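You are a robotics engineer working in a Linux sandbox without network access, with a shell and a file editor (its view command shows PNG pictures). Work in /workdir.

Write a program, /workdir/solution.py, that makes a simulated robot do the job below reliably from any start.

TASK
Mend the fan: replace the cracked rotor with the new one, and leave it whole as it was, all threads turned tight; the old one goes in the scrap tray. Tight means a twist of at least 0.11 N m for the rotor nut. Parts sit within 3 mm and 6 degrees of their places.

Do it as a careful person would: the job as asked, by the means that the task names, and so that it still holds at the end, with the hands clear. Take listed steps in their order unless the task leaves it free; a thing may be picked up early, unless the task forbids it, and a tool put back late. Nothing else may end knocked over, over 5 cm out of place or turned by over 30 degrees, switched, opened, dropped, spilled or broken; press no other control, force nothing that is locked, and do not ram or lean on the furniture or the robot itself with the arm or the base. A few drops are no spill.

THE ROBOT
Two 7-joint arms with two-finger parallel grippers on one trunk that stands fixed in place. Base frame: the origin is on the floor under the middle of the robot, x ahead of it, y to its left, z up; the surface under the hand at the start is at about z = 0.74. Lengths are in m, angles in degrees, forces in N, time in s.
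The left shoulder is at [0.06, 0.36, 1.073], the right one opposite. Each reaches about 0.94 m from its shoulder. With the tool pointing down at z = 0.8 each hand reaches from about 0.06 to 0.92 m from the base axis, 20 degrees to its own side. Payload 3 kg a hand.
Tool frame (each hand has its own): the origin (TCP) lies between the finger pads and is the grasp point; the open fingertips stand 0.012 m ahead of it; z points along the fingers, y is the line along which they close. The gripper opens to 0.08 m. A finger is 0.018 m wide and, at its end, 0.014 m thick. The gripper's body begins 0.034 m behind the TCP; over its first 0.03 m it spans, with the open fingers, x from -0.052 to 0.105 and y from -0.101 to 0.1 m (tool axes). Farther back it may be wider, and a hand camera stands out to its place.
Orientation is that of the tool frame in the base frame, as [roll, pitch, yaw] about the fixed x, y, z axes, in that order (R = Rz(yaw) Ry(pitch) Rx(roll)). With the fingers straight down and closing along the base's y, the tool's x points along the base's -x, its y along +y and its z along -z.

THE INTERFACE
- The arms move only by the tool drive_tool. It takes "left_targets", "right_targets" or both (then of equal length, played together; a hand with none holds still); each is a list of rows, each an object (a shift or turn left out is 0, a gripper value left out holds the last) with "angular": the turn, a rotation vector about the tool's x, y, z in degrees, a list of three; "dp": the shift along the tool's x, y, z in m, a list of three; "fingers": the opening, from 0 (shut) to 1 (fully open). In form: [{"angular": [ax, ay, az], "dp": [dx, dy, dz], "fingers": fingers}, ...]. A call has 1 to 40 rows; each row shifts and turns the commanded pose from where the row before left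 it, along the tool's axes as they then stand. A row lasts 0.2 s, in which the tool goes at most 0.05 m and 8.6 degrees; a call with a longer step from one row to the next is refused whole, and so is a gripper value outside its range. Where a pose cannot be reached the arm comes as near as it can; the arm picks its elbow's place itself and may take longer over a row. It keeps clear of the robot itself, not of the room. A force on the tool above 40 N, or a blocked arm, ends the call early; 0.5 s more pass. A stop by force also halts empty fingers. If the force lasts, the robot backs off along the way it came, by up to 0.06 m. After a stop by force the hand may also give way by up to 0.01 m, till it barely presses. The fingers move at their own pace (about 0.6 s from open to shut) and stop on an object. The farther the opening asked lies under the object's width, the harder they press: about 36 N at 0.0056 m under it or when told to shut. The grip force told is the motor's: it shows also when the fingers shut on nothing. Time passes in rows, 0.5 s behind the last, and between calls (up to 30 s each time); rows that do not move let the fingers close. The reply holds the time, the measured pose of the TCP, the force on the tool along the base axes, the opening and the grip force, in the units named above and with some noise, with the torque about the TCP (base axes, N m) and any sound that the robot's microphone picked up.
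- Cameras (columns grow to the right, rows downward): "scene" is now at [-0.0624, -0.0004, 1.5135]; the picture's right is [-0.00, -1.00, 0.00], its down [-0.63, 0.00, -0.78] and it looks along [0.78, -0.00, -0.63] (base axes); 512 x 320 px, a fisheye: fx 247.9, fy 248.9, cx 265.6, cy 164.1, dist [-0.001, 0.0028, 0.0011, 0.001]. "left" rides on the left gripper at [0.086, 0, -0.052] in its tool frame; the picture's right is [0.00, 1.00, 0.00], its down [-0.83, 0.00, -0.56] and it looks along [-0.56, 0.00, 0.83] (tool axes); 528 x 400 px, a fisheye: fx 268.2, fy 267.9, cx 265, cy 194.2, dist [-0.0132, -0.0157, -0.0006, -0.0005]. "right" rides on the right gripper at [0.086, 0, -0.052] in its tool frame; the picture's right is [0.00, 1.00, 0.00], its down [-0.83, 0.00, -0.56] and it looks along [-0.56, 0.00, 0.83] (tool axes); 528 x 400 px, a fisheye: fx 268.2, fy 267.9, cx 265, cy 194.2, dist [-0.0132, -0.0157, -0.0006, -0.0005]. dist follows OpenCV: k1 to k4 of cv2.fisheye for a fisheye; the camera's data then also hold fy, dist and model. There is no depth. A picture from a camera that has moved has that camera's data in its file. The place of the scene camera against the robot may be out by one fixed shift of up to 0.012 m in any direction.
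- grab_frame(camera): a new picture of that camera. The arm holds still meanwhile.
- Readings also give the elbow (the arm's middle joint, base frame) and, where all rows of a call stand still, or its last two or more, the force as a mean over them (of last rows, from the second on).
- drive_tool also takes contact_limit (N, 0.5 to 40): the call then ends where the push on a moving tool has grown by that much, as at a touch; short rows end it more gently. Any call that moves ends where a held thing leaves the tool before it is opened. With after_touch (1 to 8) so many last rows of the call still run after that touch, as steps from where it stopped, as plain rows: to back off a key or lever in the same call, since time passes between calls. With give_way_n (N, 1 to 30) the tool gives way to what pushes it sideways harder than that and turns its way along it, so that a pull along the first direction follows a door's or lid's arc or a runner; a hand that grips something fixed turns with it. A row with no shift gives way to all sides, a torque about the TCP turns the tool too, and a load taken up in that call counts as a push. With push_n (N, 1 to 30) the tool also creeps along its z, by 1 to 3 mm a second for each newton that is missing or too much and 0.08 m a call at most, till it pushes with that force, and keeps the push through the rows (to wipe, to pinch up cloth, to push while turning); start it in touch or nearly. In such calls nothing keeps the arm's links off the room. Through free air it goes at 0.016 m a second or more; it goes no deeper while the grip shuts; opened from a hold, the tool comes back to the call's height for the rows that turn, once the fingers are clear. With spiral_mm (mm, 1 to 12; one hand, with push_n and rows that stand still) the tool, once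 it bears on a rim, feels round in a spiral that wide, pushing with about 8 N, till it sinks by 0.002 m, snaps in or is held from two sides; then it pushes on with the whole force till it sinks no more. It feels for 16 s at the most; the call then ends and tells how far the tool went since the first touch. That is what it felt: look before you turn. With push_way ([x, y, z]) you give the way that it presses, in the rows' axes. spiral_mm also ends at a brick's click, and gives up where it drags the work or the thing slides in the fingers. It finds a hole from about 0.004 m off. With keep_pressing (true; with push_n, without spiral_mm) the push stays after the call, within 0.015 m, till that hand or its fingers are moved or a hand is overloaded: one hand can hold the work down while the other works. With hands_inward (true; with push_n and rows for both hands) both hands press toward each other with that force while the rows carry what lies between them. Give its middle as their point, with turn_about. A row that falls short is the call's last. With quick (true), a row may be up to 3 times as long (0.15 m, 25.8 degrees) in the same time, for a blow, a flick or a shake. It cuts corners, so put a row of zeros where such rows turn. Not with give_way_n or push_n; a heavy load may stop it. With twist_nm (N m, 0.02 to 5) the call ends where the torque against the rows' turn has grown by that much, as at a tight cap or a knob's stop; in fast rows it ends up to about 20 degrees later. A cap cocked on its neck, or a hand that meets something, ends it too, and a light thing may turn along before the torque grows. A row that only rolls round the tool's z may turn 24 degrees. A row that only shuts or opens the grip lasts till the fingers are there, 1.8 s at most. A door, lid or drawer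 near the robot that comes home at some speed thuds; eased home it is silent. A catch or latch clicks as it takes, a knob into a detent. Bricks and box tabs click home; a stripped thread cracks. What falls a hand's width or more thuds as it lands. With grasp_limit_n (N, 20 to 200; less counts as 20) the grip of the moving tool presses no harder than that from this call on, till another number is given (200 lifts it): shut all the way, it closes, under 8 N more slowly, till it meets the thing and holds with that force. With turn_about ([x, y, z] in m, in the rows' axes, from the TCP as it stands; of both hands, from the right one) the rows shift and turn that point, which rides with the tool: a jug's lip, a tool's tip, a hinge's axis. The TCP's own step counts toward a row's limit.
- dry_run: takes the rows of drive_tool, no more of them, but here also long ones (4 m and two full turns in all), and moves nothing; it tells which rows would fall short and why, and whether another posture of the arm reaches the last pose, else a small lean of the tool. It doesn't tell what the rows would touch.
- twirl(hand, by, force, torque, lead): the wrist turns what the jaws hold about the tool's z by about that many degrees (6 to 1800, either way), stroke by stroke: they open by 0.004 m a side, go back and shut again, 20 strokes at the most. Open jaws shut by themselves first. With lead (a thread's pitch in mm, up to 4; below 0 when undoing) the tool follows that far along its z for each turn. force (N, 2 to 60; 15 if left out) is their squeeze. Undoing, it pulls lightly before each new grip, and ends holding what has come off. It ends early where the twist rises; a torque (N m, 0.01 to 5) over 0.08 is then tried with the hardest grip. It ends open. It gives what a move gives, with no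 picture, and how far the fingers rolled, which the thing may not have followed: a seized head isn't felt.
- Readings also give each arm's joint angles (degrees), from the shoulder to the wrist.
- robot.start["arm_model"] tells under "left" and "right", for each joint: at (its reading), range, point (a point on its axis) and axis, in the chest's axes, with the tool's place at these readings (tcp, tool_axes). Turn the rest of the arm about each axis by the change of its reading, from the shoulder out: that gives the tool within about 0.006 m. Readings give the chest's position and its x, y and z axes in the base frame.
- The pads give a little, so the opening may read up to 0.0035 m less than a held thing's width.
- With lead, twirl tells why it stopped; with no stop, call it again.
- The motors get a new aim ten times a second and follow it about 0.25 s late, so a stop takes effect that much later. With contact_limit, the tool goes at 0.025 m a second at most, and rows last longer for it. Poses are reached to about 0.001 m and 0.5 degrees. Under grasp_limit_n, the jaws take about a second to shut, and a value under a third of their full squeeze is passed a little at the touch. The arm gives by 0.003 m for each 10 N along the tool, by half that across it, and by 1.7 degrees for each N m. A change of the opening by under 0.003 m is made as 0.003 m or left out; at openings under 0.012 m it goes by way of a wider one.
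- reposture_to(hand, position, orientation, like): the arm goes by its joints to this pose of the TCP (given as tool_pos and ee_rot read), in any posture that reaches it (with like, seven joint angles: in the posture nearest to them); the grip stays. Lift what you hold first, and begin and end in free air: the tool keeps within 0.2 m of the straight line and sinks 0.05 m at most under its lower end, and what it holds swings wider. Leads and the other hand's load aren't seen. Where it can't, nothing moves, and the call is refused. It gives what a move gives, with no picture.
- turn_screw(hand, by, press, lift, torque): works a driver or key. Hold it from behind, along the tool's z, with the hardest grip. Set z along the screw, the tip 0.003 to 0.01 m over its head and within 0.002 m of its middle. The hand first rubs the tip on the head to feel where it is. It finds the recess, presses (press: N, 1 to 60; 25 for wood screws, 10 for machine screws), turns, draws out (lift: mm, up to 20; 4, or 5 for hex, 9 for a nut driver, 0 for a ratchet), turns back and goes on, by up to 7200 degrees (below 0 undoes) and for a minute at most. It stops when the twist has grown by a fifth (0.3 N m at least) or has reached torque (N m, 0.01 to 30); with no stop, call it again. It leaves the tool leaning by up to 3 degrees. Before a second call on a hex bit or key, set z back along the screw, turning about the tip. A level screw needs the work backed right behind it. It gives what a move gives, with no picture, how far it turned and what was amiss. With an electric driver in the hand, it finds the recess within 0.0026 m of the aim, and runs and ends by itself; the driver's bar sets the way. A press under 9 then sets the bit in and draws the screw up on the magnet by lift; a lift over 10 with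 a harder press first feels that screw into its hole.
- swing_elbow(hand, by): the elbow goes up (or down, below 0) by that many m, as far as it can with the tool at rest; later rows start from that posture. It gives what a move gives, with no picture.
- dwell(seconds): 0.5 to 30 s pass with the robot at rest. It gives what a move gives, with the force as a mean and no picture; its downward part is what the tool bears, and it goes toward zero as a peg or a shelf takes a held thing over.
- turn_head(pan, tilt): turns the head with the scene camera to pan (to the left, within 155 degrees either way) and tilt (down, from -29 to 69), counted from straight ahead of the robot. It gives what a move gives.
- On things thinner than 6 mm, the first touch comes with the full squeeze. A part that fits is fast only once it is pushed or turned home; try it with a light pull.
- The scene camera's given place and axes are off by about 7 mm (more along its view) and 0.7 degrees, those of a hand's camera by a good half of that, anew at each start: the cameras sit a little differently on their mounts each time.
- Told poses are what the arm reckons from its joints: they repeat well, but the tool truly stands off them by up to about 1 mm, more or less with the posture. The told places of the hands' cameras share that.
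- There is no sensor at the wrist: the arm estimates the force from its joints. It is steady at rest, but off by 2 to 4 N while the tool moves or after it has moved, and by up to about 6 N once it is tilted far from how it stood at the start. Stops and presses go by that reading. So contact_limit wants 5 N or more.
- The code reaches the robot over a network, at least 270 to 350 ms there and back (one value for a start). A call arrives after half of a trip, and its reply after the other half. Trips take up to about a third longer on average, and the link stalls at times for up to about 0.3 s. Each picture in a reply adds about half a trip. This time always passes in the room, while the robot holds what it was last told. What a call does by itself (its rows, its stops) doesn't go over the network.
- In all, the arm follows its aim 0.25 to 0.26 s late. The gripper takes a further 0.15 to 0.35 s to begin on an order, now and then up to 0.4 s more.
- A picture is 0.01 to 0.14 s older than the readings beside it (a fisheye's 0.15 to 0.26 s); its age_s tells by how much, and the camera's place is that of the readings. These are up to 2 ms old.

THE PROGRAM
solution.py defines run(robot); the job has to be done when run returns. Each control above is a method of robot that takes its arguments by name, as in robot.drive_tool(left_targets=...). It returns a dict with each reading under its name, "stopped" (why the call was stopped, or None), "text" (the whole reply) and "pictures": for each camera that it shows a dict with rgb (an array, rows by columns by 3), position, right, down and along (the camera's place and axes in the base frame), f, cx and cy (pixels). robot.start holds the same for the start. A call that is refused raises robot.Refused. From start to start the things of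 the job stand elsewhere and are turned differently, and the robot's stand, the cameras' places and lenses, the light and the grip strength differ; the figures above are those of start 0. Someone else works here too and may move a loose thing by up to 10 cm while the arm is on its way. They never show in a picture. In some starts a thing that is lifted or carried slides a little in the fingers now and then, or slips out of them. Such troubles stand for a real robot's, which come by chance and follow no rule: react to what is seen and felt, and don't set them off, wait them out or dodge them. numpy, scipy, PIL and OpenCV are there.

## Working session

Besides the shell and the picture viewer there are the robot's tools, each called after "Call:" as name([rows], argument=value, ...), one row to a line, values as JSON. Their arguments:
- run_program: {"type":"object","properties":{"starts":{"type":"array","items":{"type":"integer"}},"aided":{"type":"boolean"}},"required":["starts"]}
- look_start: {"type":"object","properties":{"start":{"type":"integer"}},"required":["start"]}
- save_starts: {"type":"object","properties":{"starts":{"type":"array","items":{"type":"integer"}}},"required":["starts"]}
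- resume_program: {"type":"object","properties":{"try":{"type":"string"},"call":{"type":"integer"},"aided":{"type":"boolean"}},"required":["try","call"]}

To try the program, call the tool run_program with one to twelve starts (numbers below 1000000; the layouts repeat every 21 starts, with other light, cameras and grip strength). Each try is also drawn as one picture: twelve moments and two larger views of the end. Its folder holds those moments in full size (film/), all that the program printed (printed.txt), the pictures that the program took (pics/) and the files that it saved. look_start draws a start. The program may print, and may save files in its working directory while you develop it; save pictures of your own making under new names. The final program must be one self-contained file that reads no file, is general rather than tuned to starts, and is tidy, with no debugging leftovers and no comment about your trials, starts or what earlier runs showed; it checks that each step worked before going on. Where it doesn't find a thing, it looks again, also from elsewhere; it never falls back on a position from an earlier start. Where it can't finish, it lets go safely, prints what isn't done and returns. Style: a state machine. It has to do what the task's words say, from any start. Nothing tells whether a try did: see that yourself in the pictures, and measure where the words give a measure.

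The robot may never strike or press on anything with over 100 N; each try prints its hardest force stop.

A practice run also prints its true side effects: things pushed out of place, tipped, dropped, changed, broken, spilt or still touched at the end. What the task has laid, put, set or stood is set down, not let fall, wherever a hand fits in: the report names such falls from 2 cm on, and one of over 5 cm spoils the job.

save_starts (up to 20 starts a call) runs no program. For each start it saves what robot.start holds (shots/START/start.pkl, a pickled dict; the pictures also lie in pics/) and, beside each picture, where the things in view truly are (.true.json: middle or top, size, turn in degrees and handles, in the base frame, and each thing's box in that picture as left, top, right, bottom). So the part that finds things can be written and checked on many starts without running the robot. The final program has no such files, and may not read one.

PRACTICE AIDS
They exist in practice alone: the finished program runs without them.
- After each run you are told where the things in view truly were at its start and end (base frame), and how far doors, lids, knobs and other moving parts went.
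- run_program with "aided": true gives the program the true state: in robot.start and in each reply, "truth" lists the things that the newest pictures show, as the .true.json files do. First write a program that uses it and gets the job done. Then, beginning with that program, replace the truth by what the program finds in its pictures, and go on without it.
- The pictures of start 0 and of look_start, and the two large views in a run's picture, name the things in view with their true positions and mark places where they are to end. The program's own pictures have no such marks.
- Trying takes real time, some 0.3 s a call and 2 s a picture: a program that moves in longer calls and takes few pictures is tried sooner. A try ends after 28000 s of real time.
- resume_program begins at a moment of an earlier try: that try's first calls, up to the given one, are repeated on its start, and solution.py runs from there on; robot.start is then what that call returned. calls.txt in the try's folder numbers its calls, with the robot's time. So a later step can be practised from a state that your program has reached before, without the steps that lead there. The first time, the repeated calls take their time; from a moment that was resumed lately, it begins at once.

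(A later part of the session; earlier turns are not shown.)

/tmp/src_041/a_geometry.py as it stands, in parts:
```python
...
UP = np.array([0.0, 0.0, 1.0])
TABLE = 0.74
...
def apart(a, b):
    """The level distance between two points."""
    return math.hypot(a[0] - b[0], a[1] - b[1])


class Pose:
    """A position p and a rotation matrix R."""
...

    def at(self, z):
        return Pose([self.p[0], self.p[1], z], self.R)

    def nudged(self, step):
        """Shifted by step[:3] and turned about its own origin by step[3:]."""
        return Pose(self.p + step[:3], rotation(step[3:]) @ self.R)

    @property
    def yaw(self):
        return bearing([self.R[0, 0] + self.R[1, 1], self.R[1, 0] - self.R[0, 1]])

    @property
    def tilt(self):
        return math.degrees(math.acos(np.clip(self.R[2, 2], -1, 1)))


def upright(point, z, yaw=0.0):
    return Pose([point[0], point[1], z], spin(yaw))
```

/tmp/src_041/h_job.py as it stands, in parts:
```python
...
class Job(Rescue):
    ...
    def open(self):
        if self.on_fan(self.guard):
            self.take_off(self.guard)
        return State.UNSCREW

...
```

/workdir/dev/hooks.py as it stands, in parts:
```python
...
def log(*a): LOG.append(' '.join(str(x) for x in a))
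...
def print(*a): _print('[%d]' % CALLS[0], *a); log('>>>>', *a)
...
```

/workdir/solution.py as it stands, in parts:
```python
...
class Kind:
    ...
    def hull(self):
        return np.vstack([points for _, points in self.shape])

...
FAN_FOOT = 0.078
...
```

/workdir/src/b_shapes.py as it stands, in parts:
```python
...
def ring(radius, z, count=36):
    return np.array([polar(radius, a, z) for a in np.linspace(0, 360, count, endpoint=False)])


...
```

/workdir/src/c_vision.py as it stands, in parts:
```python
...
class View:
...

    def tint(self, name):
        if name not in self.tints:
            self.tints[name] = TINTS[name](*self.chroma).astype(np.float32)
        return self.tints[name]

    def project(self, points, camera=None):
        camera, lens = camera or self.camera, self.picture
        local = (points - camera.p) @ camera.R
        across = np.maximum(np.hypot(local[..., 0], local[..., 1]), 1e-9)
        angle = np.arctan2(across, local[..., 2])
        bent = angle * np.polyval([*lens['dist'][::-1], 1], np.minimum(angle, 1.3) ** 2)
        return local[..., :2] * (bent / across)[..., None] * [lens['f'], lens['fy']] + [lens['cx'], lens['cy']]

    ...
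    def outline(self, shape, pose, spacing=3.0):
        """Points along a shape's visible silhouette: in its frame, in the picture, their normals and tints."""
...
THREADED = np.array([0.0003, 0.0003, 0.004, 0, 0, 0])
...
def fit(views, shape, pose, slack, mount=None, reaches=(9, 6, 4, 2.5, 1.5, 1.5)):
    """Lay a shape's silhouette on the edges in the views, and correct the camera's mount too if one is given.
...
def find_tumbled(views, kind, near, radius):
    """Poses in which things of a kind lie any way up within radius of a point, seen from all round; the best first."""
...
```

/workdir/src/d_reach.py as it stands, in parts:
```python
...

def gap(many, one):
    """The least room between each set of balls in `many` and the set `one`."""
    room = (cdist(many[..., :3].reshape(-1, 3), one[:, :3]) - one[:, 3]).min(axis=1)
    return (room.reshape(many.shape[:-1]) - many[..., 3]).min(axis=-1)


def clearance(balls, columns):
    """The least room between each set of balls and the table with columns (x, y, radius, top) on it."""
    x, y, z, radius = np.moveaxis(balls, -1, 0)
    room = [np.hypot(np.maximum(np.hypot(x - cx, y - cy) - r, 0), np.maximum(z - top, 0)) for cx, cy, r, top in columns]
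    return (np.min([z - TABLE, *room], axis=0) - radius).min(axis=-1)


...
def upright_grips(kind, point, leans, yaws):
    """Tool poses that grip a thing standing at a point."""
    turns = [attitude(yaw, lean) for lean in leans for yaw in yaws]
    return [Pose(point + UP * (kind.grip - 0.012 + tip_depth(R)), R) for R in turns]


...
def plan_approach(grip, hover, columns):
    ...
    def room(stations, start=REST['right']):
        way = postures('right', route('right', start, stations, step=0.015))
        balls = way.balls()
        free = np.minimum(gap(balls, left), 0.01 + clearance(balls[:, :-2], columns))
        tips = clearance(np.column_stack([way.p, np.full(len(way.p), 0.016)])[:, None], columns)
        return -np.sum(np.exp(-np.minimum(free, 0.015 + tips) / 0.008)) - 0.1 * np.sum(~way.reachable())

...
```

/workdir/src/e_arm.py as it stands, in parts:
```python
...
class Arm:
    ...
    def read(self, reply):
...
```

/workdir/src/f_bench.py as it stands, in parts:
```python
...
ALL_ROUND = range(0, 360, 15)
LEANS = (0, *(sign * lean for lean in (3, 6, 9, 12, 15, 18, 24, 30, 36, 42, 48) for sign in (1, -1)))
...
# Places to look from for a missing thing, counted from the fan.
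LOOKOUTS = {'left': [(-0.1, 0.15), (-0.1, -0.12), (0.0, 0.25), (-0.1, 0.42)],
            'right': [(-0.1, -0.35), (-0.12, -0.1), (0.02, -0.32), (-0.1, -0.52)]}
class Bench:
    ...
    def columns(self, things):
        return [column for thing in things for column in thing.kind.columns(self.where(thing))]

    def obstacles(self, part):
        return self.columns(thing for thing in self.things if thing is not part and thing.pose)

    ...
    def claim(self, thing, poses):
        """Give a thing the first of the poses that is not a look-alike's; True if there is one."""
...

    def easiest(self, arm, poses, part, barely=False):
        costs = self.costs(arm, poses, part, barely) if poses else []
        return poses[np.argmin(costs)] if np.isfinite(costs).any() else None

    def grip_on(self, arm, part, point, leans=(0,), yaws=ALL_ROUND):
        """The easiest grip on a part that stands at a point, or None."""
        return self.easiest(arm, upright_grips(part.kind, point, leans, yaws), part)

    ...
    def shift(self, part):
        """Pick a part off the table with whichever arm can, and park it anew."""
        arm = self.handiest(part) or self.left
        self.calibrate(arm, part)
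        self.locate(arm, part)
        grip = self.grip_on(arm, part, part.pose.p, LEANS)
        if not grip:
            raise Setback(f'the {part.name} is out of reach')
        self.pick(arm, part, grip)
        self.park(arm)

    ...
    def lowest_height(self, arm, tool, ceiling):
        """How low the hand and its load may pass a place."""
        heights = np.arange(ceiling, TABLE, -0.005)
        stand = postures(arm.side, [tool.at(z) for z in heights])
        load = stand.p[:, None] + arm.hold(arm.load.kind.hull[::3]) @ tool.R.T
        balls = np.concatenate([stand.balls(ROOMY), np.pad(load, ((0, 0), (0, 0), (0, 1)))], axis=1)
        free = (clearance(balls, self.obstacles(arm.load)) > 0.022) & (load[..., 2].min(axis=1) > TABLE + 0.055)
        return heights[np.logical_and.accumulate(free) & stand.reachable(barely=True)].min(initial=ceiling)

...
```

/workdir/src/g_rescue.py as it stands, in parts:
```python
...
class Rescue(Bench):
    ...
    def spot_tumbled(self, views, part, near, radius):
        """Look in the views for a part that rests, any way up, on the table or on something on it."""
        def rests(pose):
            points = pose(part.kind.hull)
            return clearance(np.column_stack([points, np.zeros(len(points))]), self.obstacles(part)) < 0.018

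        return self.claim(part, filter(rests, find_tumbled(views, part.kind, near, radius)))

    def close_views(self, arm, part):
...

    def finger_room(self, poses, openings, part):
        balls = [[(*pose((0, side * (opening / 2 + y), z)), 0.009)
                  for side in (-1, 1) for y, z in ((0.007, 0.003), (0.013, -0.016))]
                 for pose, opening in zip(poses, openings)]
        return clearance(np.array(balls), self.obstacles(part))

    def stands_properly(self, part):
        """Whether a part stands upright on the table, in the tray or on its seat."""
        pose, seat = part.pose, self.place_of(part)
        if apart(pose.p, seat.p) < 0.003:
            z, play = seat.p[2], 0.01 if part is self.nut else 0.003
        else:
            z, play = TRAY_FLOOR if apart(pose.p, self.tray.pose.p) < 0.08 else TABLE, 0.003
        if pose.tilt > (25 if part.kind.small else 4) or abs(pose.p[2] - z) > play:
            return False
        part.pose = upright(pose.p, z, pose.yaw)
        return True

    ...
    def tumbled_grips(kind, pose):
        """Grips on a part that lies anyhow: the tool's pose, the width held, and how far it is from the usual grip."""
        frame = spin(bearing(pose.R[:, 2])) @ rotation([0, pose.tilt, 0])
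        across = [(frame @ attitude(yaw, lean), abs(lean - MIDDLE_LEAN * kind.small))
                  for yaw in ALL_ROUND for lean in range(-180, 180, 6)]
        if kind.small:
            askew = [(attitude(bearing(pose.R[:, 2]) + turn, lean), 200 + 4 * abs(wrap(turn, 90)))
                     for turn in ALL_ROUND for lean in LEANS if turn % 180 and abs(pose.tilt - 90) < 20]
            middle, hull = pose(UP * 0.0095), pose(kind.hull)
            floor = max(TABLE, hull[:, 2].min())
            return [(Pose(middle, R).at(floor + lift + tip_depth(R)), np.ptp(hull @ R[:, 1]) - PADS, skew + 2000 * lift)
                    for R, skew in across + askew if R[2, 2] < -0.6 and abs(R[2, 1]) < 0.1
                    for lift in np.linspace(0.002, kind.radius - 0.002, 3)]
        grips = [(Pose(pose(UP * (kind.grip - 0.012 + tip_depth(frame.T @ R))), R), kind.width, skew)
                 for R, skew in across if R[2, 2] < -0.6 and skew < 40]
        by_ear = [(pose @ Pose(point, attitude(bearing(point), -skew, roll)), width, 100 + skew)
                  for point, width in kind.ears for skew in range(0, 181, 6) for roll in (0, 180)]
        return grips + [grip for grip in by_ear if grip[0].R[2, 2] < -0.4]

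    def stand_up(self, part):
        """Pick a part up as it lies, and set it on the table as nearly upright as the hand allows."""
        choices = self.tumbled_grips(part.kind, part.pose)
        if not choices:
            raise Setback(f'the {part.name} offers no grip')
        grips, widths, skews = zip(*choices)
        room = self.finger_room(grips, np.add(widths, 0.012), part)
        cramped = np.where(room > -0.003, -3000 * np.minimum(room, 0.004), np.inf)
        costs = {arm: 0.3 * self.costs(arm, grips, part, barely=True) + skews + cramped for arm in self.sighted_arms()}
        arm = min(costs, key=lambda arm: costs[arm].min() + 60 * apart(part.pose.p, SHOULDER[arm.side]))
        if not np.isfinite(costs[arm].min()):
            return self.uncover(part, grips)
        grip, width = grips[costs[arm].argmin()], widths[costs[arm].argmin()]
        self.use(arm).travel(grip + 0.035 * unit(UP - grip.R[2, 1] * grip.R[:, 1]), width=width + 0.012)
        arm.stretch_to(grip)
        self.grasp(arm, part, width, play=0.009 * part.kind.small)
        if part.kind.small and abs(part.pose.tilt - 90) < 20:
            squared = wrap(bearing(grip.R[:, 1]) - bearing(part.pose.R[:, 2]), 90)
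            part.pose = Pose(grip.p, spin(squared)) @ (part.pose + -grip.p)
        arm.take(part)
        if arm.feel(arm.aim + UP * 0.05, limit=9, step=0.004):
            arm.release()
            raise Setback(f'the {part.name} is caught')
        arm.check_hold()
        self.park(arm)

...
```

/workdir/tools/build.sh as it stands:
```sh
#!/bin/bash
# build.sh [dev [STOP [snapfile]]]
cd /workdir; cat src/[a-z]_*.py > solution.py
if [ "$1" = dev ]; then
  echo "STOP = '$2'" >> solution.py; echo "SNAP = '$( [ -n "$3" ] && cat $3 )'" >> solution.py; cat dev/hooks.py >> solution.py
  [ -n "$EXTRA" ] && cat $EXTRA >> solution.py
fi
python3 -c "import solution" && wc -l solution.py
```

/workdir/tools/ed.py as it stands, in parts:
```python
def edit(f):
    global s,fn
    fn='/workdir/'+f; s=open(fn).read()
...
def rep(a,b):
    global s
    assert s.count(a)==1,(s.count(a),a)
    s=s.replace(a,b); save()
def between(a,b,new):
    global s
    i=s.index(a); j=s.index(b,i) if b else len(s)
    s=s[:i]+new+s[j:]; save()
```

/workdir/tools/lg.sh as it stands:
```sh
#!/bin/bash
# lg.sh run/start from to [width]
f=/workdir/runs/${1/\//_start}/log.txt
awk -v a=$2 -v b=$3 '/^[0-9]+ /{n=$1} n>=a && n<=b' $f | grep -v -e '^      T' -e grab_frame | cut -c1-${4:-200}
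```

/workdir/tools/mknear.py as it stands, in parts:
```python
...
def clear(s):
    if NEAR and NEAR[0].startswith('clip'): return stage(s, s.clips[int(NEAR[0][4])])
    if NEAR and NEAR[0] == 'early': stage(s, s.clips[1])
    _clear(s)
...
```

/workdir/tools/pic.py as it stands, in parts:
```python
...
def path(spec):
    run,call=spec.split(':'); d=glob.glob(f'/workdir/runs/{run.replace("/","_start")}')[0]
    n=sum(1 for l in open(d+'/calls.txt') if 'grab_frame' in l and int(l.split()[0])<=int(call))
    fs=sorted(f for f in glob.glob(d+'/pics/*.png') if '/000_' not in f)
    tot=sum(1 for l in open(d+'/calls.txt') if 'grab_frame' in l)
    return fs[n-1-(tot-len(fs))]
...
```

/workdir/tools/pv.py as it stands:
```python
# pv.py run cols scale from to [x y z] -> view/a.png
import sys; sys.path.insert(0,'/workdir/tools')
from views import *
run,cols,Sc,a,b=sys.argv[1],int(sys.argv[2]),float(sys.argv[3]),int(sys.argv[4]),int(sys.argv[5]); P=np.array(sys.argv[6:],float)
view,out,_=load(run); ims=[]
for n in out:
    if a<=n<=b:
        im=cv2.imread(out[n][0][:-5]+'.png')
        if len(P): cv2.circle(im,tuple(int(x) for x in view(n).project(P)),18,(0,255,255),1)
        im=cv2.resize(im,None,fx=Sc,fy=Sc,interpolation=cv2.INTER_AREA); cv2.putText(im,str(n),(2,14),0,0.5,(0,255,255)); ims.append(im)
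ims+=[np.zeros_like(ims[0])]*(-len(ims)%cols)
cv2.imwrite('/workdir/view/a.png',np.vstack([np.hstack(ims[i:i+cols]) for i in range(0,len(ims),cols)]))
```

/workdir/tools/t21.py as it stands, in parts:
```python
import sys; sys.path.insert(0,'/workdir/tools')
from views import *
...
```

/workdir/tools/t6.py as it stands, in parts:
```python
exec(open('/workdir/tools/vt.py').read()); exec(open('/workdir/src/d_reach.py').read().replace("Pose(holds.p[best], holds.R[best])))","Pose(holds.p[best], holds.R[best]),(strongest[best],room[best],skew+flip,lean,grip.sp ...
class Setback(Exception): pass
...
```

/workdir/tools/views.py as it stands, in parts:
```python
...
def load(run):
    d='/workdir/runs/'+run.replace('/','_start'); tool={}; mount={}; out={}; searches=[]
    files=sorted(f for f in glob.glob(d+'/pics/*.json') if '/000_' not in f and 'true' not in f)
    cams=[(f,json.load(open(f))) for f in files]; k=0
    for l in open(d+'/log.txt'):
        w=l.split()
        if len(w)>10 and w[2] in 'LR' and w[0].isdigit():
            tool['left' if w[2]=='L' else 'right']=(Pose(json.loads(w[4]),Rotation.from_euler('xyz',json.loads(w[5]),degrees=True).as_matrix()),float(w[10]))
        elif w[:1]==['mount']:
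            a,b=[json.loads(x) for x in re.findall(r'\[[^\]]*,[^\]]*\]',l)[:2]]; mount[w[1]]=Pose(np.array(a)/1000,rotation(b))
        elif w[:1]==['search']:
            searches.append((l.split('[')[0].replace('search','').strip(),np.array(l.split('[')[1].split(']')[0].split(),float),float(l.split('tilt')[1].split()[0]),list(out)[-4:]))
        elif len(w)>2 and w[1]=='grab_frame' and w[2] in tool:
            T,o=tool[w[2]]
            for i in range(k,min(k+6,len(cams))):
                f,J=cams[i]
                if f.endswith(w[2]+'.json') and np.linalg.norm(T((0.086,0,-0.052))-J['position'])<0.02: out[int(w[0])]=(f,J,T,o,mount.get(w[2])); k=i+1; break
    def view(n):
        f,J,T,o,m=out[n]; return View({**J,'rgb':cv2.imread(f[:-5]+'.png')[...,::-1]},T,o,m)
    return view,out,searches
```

View /workdir/view/a.png

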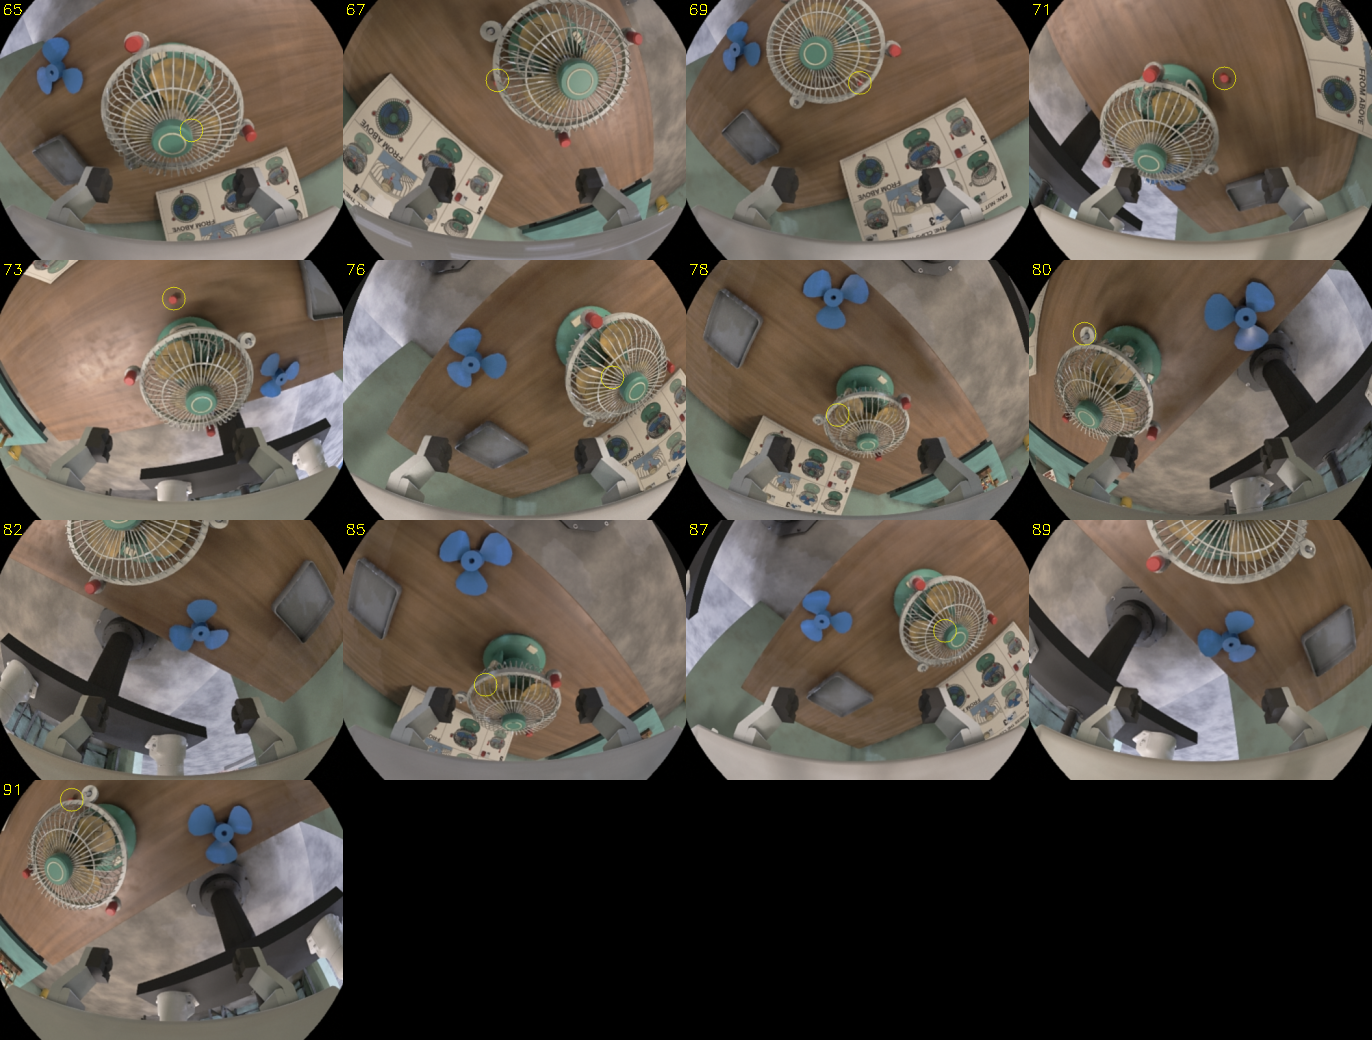

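```bash
cd /workdir; python3 - <<'E'
exec(open('tools/ed.py').read())
edit('src/c_vision.py')
rep('''    def tint(self, name):''','''    def past(self, body):
        """The view without what a convex body hides."""
        view = copy.copy(self)
        view.clear = cv2.fillConvexPoly(self.clear.copy(), cv2.convexHull(self.project(body).astype(np.int32)), 0)
        return view

    def tint(self, name):''')
edit('src/f_bench.py')
rep("(0.0, 0.25), (-0.1, 0.42)]","(0.0, 0.25), (-0.1, 0.42), (0.12, 0.0)]")
edit('src/g_rescue.py')
rep('''        return self.claim(part, filter(rests, find_tumbled(views, part.kind, near, radius)))
''','''        cage = self.fan.pose(np.vstack([self.fan.kind.hull, ring(0.078, 0.1)]))
        return any(self.claim(part, filter(rests, find_tumbled(sights, part.kind, near, radius)))
                   for sights in (views, [view.past(cage) for view in views]))
''')
rep('''        """Look in the views for a part that rests, any way up, on the table or on something on it."""''',
'''        """Look in the views, and then past the fan, for a part that rests any way up on the table or on something."""''')
E
tools/build.sh
cat > tools/t22.py <<'E'
# t22.py run kind shut from to: masked pass on every look_round
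import sys; sys.path.insert(0,'/workdir/tools')
from views import *
run,K,F,a,b=sys.argv[1],getattr(S,sys.argv[2]),getattr(S,sys.argv[3]),int(sys.argv[4]),int(sys.argv[5])
view,out,_=load(run)
l=[l for l in open('/workdir/runs/'+run.replace('/','_start')+'/log.txt') if 'spot fan True' in l][2]
fan=Pose(np.array(l.split('[')[1].split(']')[0].split(),float))
ns=[n for n in out if a<=n<=b]; cage=fan(np.vstack([F.hull,ring(0.078,0.1)]))
for i in range(0,len(ns)-3,4):
    V=[view(n).past(cage) for n in ns[i:i+4]]; near=np.mean([v.tool.p for v in V],0)
    found=[p for p in find_tumbled(V,K,near,0.25) if clearance(np.pad(p(K.hull),((0,0),(0,1))),F.columns(fan))<0.018]
    print(ns[i],near.round(2),*['%s t%.0f m%.2f n%d;'%(p(UP*K.height/2).round(3),p.tilt,fit(V,K.shape,p,THREADED/99)[1],sum(bool(v.outline(K.shape,p)) for v in V)) for p in found[:4]],flush=True)
E
export OMP_NUM_THREADS=1; (python3 tools/t22.py 042/2 CLIP SHUT_FAN 67 142 > /tmp/m1 & python3 tools/t22.py 042/0 CLIP SHUT_FAN 192 264 > /tmp/m2; wait); cat /tmp/m1; echo; cat /tmp/m2;  (python3 tools/t22.py 042/2 NUT SHUT_FAN 67 142 > /tmp/m1 & python3 tools/t22.py 042/10 NUT OPEN_FAN 313 387 > /tmp/m2; wait); echo NUT; cat /tmp/m1; echo; cat /tmp/m2
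```

```text
1810 solution.py
67 [0.78 0.12 1.03] [0.612 0.101 0.89 ] t15 m0.96 n3; [0.826 0.102 0.752] t6 m0.77 n3; [0.826 0.102 0.752] t5 m0.81 n3; [0.613 0.1   0.891] t62 m0.85 n3;
76 [ 0.61 -0.02  1.03] [0.76  0.184 0.889] t9 m1.00 n3; [0.756 0.179 0.893] t84 m1.00 n3; [0.761 0.182 0.89 ] t42 m0.84 n3; [0.757 0.184 0.89 ] t109 m0.85 n3;
85 [0.59 0.   1.03] [0.758 0.187 0.89 ] t43 m0.93 n2; [0.756 0.183 0.894] t66 m0.93 n2; [0.756 0.187 0.892] t131 m0.62 n2; [0.763 0.19  0.888] t52 m0.60 n2;
93 [0.61 0.25 1.03] [0.759 0.188 0.889] t8 m1.00 n3; [0.755 0.187 0.893] t68 m1.00 n3; [0.612 0.101 0.89 ] t31 m0.71 n2; [0.76  0.188 0.888] t117 m0.50 n3;
101 [0.71 0.35 1.03] [0.826 0.105 0.752] t80 m0.85 n2; [0.826 0.106 0.754] t25 m0.73 n2; [0.826 0.108 0.755] t80 m0.74 n3; [0.826 0.107 0.755] t13 m0.80 n2;
110 [ 0.73 -0.22  1.03]
118 [ 0.61 -0.25  1.03]
127 [0.61 0.52 1.03]
136 [ 0.61 -0.42  1.03]

192 [0.76 0.3  1.03]
200 [0.71 0.4  1.03] [0.738 0.651 0.746] t4 m1.00 n3; [0.761 0.59  0.747] t5 m0.97 n3; [0.738 0.651 0.747] t7 m1.00 n3; [0.761 0.591 0.746] t3 m0.97 n3;
208 [0.61 0.3  1.03]
216 [0.59 0.05 1.03]
224 [0.61 0.03 1.03]
233 [0.61 0.57 1.04] [0.762 0.59  0.746] t4 m0.98 n4; [0.762 0.59  0.746] t4 m0.94 n4; [0.739 0.65  0.746] t4 m0.90 n4; [0.761 0.59  0.747] t4 m0.91 n4;
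242 [ 0.73 -0.17  1.03]
250 [ 0.61 -0.2   1.04]
258 [ 0.61 -0.37  1.03]
NUT
67 [0.78 0.12 1.03] [0.998 0.33  0.758] t70 m0.48 n3;
76 [ 0.61 -0.02  1.03]
85 [0.59 0.   1.03]
93 [0.61 0.25 1.03]
101 [0.71 0.35 1.03] [0.708 0.152 0.809] t94 m0.63 n3; [0.713 0.151 0.806] t82 m0.52 n3;
110 [ 0.73 -0.22  1.03] [0.713 0.054 0.805] t72 m0.58 n3; [0.713 0.054 0.808] t37 m0.50 n3; [0.713 0.05  0.809] t80 m0.51 n3; [0.713 0.051 0.808] t72 m0.51 n3;
118 [ 0.61 -0.25  1.03]
127 [0.61 0.52 1.03]
136 [ 0.61 -0.42  1.03]

314 [ 0.6  -0.07  1.03] [0.706 0.099 0.806] t115 m0.57 n2;
323 [0.61 0.03 1.03] [ 0.852 -0.222  0.76 ] t45 m0.51 n3;
331 [0.59 0.05 1.03] [ 0.853 -0.227  0.755] t30 m0.56 n3;
340 [ 0.61 -0.2   1.03]
348 [ 0.73 -0.17  1.03] [0.713 0.105 0.805] t88 m0.68 n3; [0.71  0.103 0.807] t66 m0.58 n3; [0.709 0.099 0.81 ] t85 m0.52 n3; [0.712 0.101 0.808] t57 m0.53 n3;
356 [ 0.61 -0.37  1.03]
365 [0.61 0.3  1.03] [0.78  0.412 0.75 ] t5 m0.82 n4; [0.781 0.412 0.75 ] t11 m0.80 n4; [0.782 0.412 0.755] t56 m0.64 n4; [0.78  0.412 0.754] t29 m0.58 n4;
373 [0.71 0.4  1.03] [0.781 0.412 0.75 ] t4 m0.81 n4; [0.713 0.2   0.806] t108 m0.69 n3; [0.782 0.412 0.755] t50 m0.54 n4; [0.712 0.199 0.807] t70 m0.60 n3;
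381 [0.61 0.57 1.03] [0.782 0.412 0.75 ] t5 m0.96 n4; [0.782 0.412 0.751] t14 m0.89 n4;
```

```bash
cd /workdir; bash tools/lg.sh 042/0 110 190 175 | grep -v "travel.follow"; echo; bash tools/lg.sh 042/16 91 137 175 | grep -v "travel.follow"; echo ...;  bash tools/lg.sh 042/16 137 420 175 | grep -e search -e '>>>' -e grasp; python3 tools/pv.py 042/16 3 0.7 104 133
```

```text
110 314.6 R set_down.carry.halted [0.5008,-0.4201,1.0366] [179.6,0.0,-179.3] [-0.5,-0.8,-1.0] Mz 0.16 o 0.0 g 28.2 
>>>> While trying to pull the clips off: the clip slipped out of the fingers.
      spot fan True [0.7096 0.1523 0.74  ] yaw 1.8 tilt 0.0 q 0.82
      search clip [0.8662 0.2902 0.7416] yaw 63.9 tilt 32.1 [0.053  0.5292 0.8468] q 0.95
>>>> While trying to pull the clips off: the clip is out of reach.
      spot fan True [0.7095 0.1521 0.74  ] yaw 1.8 tilt 0.0 q 0.81
      search clip [0.8731 0.3008 0.7472] yaw -38.0 tilt 84.8 [-0.6522 -0.7526  0.0915] q 0.89
149 424.5 L stand_up.stretch_to.feel [0.8668,0.2919,0.7553] [179.8,-36.2,-55.9] [-0.3,0.5,-0.1] Mz 0.01 o 0.032 g 0.0 
150 426.0 L stand_up.grasp.jaws [0.8668,0.2919,0.7553] [179.8,-36.2,-55.9] [0.1,0.4,-0.7] Mz 0.02 o 0.0176 g 36.1 
151 429.6 L recover.stand_up.feel [0.8668,0.2914,0.8061] [179.8,-36.1,-55.9] [-0.7,2.2,-0.4] Mz -0.02 o 0.0176 g 36.0 
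      hold clip [-6.4 -8.8  7. ] d [-0.6 -0.   1.3] [ 0.1 -0.   0.6] [0.8735 0.2972 0.7967] yaw -53.6 tilt 85.2 q 1.00
153 439.7 L carry.follow.move [0.7793,0.0811,0.9483] [-164.6,-10.0,-113.7] [0.7,-0.3,-1.7] Mz -0.11 o 0.0176 g 35.9 
154 447.1 L carry.follow.move [0.7096,-0.0861,0.7891] [-175.7,0.3,-156.6] [-0.3,-1.2,1.9] Mz 0.05 o 0.0176 g 36.0 
      hold clip [-5.6 -8.8  8.3] d [ 0.9 -0.   1.4] [ 0.1 -0.  -1.1] [ 0.7185 -0.0925  0.7815] yaw 173.5 tilt 90.4 q 1.00
156 450.0 L park.set_down.feel [0.7104,-0.0857,0.7639] [-176.1,0.9,-158.1] [0.5,-0.2,-2.3] Mz -0.11 o 0.0176 g 36.1 
157 453.0 L set_down.sink.feel [0.7105,-0.0857,0.755] [-176.1,0.9,-158.1] [0.8,0.0,-1.3] Mz -0.08 o 0.0176 g 36.2 TOUCH
158 454.4 L set_down.release.jaws [0.7105,-0.0857,0.755] [-176.1,0.9,-158.1] [1.1,0.0,-1.5] Mz -0.08 o 0.0295 g 0.0 
159 455.8 L set_down.release.move [0.7103,-0.0848,0.785] [-176.1,0.9,-158.1] [-0.5,-0.5,-1.4] Mz -0.18 o 0.0295 g 0.1 
      spot fan True [0.7096 0.1523 0.74  ] yaw 1.9 tilt 0.0 q 0.85
      search clip [ 0.7152 -0.096   0.7471] yaw 146.3 tilt 88.2 [-0.3591  0.9328  0.0312] q 0.99
182 546.7 L stand_up.stretch_to.feel [0.7117,-0.0891,0.7579] [-179.5,28.4,111.1] [0.0,0.4,-0.4] Mz -0.02 o 0.0274 g 0.0 
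183 548.3 L stand_up.grasp.jaws [0.7116,-0.0891,0.7578] [-179.5,28.4,111.1] [-0.1,0.3,-0.3] Mz -0.02 o 0.0148 g 36.2 
184 551.8 L recover.stand_up.feel [0.7119,-0.0883,0.8076] [-179.4,28.4,111.1] [0.7,0.8,-0.9] Mz -0.15 o 0.0148 g 36.0 
      hold clip [-2.8 -0.4 13.8] d [-1.  -0.4  0.7] [-0.   0.5 -1.5] [ 0.7147 -0.0969  0.7968] yaw 148.3 tilt 87.7 q 1.00
186 563.0 L carry.follow.move [0.7365,0.1534,0.9642] [-150.6,11.8,-163.1] [-0.5,-0.4,-2.7] Mz 0.05 o 0.0148 g 35.8 
187 568.2 L carry.follow.move [0.7526,0.3023,0.8977] [-147.4,-11.4,-118.8] [1.6,1.4,-0.3] Mz 0.01 o 0.0 g 25.2 heard: thud | stopped in row 22 (left hand): the held thing left
188 569.9 R follow.move.halted [0.5007,-0.42,1.0359] [179.8,0.1,-179.7] [-1.4,-0.6,-1.4] Mz 0.03 o 0.0799 g 0.0 heard: thud, thud
>>>> While trying to pull the clips off: the clip slipped out of the fingers.
      spot fan True [0.7094 0.1523 0.74  ] yaw 1.9 tilt 0.0 q 0.79

91 269.4 R set_down.carry.halted [0.5002,-0.4205,1.0404] [-179.7,0.1,-179.8] [-0.6,-0.4,-0.6] Mz 0.12 o 0.0 g 28.5 
>>>> While trying to pull the clips off: the clip slipped out of the fingers.
      spot fan True [0.7084 0.1499 0.74  ] yaw 1.3 tilt 0.0 q 0.89
      search clip [ 0.695  -0.013   0.7481] yaw 6.2 tilt 14.3 [ 0.2336 -0.0796  0.9691] q 0.98
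      spot guard True [0.7082 0.1499 0.877 ] yaw 1.3 tilt 0.0 q 0.95
      spot guard True [0.7082 0.1496 0.877 ] yaw 1.3 tilt 0.0 q 0.92
117 351.4 L pick.settle.feel [0.7079,0.1494,0.9457] [179.9,-0.2,121.5] [0.5,0.1,-1.8] Mz 0.21 o 0.0631 g 0.0 
118 353.3 L pick.sink.feel [0.7076,0.1492,0.9257] [179.9,-0.2,121.5] [2.4,0.1,-0.7] Mz 0.21 o 0.0631 g 0.0 
119 354.8 L pick.grasp.jaws [0.7083,0.1502,0.9262] [179.8,-0.2,121.6] [6.1,1.2,-0.3] Mz 0.08 o 0.0406 g 37.4 
      hold guard [ 0.2 -0.1 49. ] d [ 0.7 -0.  -0.2] [-0.   0.2 -0.1] [0.7082 0.1505 0.8772] yaw 1.4 tilt 0.2 q 0.80
121 357.9 L obtain.pick.move [0.7075,0.1492,0.9709] [179.9,-0.2,121.6] [1.4,-1.0,-3.9] Mz 0.02 o 0.0406 g 37.1 
122 367.3 L carry.follow.move [0.6337,0.3816,0.8613] [179.9,-0.3,170.0] [1.0,-0.4,-2.4] Mz 0.04 o 0.0406 g 37.1 
123 370.7 L carry.follow.move [0.6189,0.4297,0.8259] [179.6,0.0,-179.9] [0.1,-0.5,-1.6] Mz 0.04 o 0.0406 g 37.2 
      hold guard [ 0.2  0.3 48.4] d [-0.   0.4 -0.6] [-0.3 -0.4  0. ] [0.6187 0.4303 0.7775] yaw 59.9 tilt 0.6 q 0.92
125 373.6 L park.set_down.feel [0.6195,0.4301,0.7983] [-180.0,-0.6,-179.9] [0.3,0.0,-2.5] Mz 0.14 o 0.0406 g 37.3 
126 376.4 L set_down.sink.feel [0.6197,0.43,0.788] [-180.0,-0.5,-179.9] [2.1,-0.1,0.3] Mz 0.19 o 0.0406 g 36.8 TOUCH
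127 377.9 L set_down.release.jaws [0.6197,0.43,0.788] [-180.0,-0.6,-179.9] [2.4,0.1,0.0] Mz 0.18 o 0.0527 g 0.0 
128 379.1 L set_down.release.move [0.6195,0.4296,0.8179] [-180.0,-0.6,-179.9] [2.8,0.8,-2.1] Mz -0.04 o 0.0527 g 0.1 
      spot new rotor True [ 0.6767 -0.0522  0.74  ] yaw 80.2 tilt 0.0 q 0.96
      spot new rotor True [ 0.6769 -0.0515  0.74  ] yaw 80.2 tilt 0.0 q 0.96
133 393.4 L pick.settle.feel [0.6765,-0.0511,0.7885] [179.9,-0.2,135.2] [1.6,0.1,-0.9] Mz 0.02 o 0.0587 g 0.0 
134 395.4 L pick.sink.feel [0.6768,-0.0518,0.7773] [179.6,-0.1,135.1] [1.2,-1.0,0.3] Mz 0.09 o 0.0587 g 0.3 TOUCH
135 396.4 L pick.sink.move [0.677,-0.0517,0.7773] [179.6,-0.1,135.1] [1.3,-1.1,-0.1] Mz 0.07 o 0.0587 g 0.3 
136 397.9 L pick.sink.feel [0.6769,-0.0524,0.7772] [179.5,0.1,135.0] [1.1,0.4,0.0] Mz 0.02 o 0.0587 g 0.3 TOUCH
>>>> While trying to pull the clips off: the fingers did not get round the new rotor.
...
      search new rotor [ 0.6771 -0.051   0.7384] yaw 80.3 tilt 0.1 [-0.0001  0.0021  1.    ] q 0.98
      search clip [ 0.6957 -0.0119  0.7465] yaw -19.9 tilt 14.3 [ 0.2338 -0.0794  0.969 ] q 0.95
>>>> While trying to pull the clips off: the fingers did not get round the new rotor.
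      search new rotor [ 0.677  -0.0512  0.7384] yaw 80.4 tilt 0.1 [0.     0.0017 1.    ] q 0.98
      search clip [ 0.6972 -0.0115  0.746 ] yaw 38.6 tilt 14.0 [ 0.2265 -0.0829  0.9705] q 0.97
>>>> While trying to pull the clips off: the fingers did not get round the new rotor.
      search new rotor [ 0.677  -0.0512  0.7382] yaw 80.3 tilt 0.2 [0.001  0.0034 1.    ] q 0.98
      search clip [ 0.699  -0.0107  0.7456] yaw 57.9 tilt 14.3 [ 0.2242 -0.1053  0.9688] q 0.95
>>>> While trying to pull the clips off: the fingers did not get round the new rotor.
      search new rotor [ 0.6773 -0.0509  0.7383] yaw 81.9 tilt 0.1 [0.0016 0.002  1.    ] q 0.97
      search clip [ 0.704  -0.0115  0.7439] yaw -64.4 tilt 14.5 [ 0.2092 -0.1365  0.9683] q 0.98
>>>> While trying to pull the clips off: the fingers did not get round the new rotor.
      search new rotor [ 0.6775 -0.0508  0.7382] yaw 82.5 tilt 0.2 [0.0013 0.0033 1.    ] q 0.99
      search clip [ 0.7184 -0.0178  0.7453] yaw 106.0 tilt 86.0 [ 0.7811 -0.6204  0.07  ] q 0.97
389 1253.0 L pick.grasp.jaws [0.6769,-0.0512,0.7691] [-179.8,-0.2,135.0] [1.0,-0.1,0.4] Mz 0.18 o 0.0367 g 37.0 
      search clip [ 0.7187 -0.0179  0.7453] yaw -70.9 tilt 86.3 [ 0.7787 -0.624   0.0643] q 0.95
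420 1350.6 R stand_up.grasp.jaws [0.7267,-0.0239,0.7543] [-180.0,20.6,-38.5] [-1.3,-1.1,4.9] Mz 0.11 o 0.0146 g 36.7 
```

View /workdir/view/a.png

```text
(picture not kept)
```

```bash
cd /workdir; python3 - <<'E'
exec(open('tools/ed.py').read())
edit('src/g_rescue.py')
i=s.index('    def finger_room'); j=s.index('    def stands_properly'); FR=s[i:j]
between('    def finger_room','    def stands_properly','')
rep('''            points = pose(part.kind.hull)
            return clearance(np.column_stack([points, np.zeros(len(points))]), self.obstacles(part)) < 0.018
''','''            in_stand = apart(pose.p, self.fan.pose.p) < FAN_FOOT - 0.008 and pose.p[2] < TABLE + 0.085
            return not in_stand and clearance(specks(pose(part.kind.hull)), self.obstacles(part)) < 0.018
''')
rep('''            floor = max(TABLE, hull[:, 2].min())
''','''            floor, highest = max(TABLE, hull[:, 2].min()), kind.radius - 0.002 if pose.flat else 0.6 * kind.height
''')
rep('np.linspace(0.002, kind.radius - 0.002, 3)','np.linspace(0.002, highest, 3)')
rep('if turn % 180 and abs(pose.tilt - 90) < 20]','if turn % 180 and pose.flat]')
rep('if part.kind.small and abs(part.pose.tilt - 90) < 20:','if part.kind.small and part.pose.flat:')
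edit('src/a_geometry.py')
rep('''

def upright(point''','''
    @property
    def flat(self):
        """Whether it lies on its side."""
        return abs(self.tilt - 90) < 20


def upright(point''')
edit('src/d_reach.py')
rep('''def gap(many''','''def specks(points):
    """Points as balls of no size."""
    return np.insert(points, 3, 0, axis=-1)


def gap(many''')
rep('np.column_stack([way.p, np.full(len(way.p), 0.016)])[:, None], columns)','specks(way.p)[:, None], columns) - 0.016')
edit('src/f_bench.py')
rep('np.pad(load, ((0, 0), (0, 0), (0, 1)))','specks(load)')
rep('    def easiest(self',FR+'    def easiest(self')
rep('''        grip = self.grip_on(arm, part, part.pose.p, LEANS)
        if not grip:''','''        grips = upright_grips(part.kind, part.pose.p, LEANS, ALL_ROUND)
        room = self.finger_room(grips, [part.kind.width + 0.022] * len(grips), part)
        grip = self.easiest(arm, list(itertools.compress(grips, room > 0.002)), part)
        if not grip:''')
E
tools/build.sh; awk 'length>120' solution.py; export OMP_NUM_THREADS=1 OPENBLAS_NUM_THREADS=1; (timeout 500 python3 tools/t20.py 5 70 > /tmp/m1 2>&1 & timeout 500 python3 tools/fake.py $(seq 0 20) >/tmp/m2 2>&1; wait); grep -v ^OK /tmp/m1 | cut -c1-200; grep -c "is mended" /tmp/m2; grep -e unreach -e While -e Error /tmp/m2 | cut -c1-200
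```

```text
1822 solution.py
BAD 16 1 C0 [ 0.2  -0.14] r 0.98 b   19 t  90 the clip is out of reach cpu 1
BAD 38 2 c2 [ 0.18 -0.05] r 0.89 b  -81 t  90 the clip is out of reach cpu 1
BAD 45 2 c2 [ 0.18 -0.19] r 0.94 b  136 t  90 the clip is out of reach cpu 1
BAD 55 1 c2 [0.17 0.06] r 0.89 b   38 t   0 the clip is out of reach cpu 1
BAD 60 1 n [-0.09  0.  ] r 0.66 b  163 t  90 the nut is out of reach cpu 2
65 of 70
21
```

```bash
cd /workdir; python3 tools/mkdrop2.py 2:clip:1:0.115:0.0 16:clip:3:-0.02:-0.16 21:clip:3:0.16:0.06 22:clip:4:-0.11:0.05 23:nut:1:0.1:-0.02 24:new:2:-0.08:-0.19 25:cracked:1:-0.02:-0.2 26:guard:1:-0.02:0.21 27:clip:6:-0.05:-0.11 28:clip:2:0.12:-0.01 29:new:2:0.03:0.19 30:clip:5:-0.12:-0.04; EXTRA=dev/drop.py tools/build.sh dev
```

```text
1919 solution.py
```

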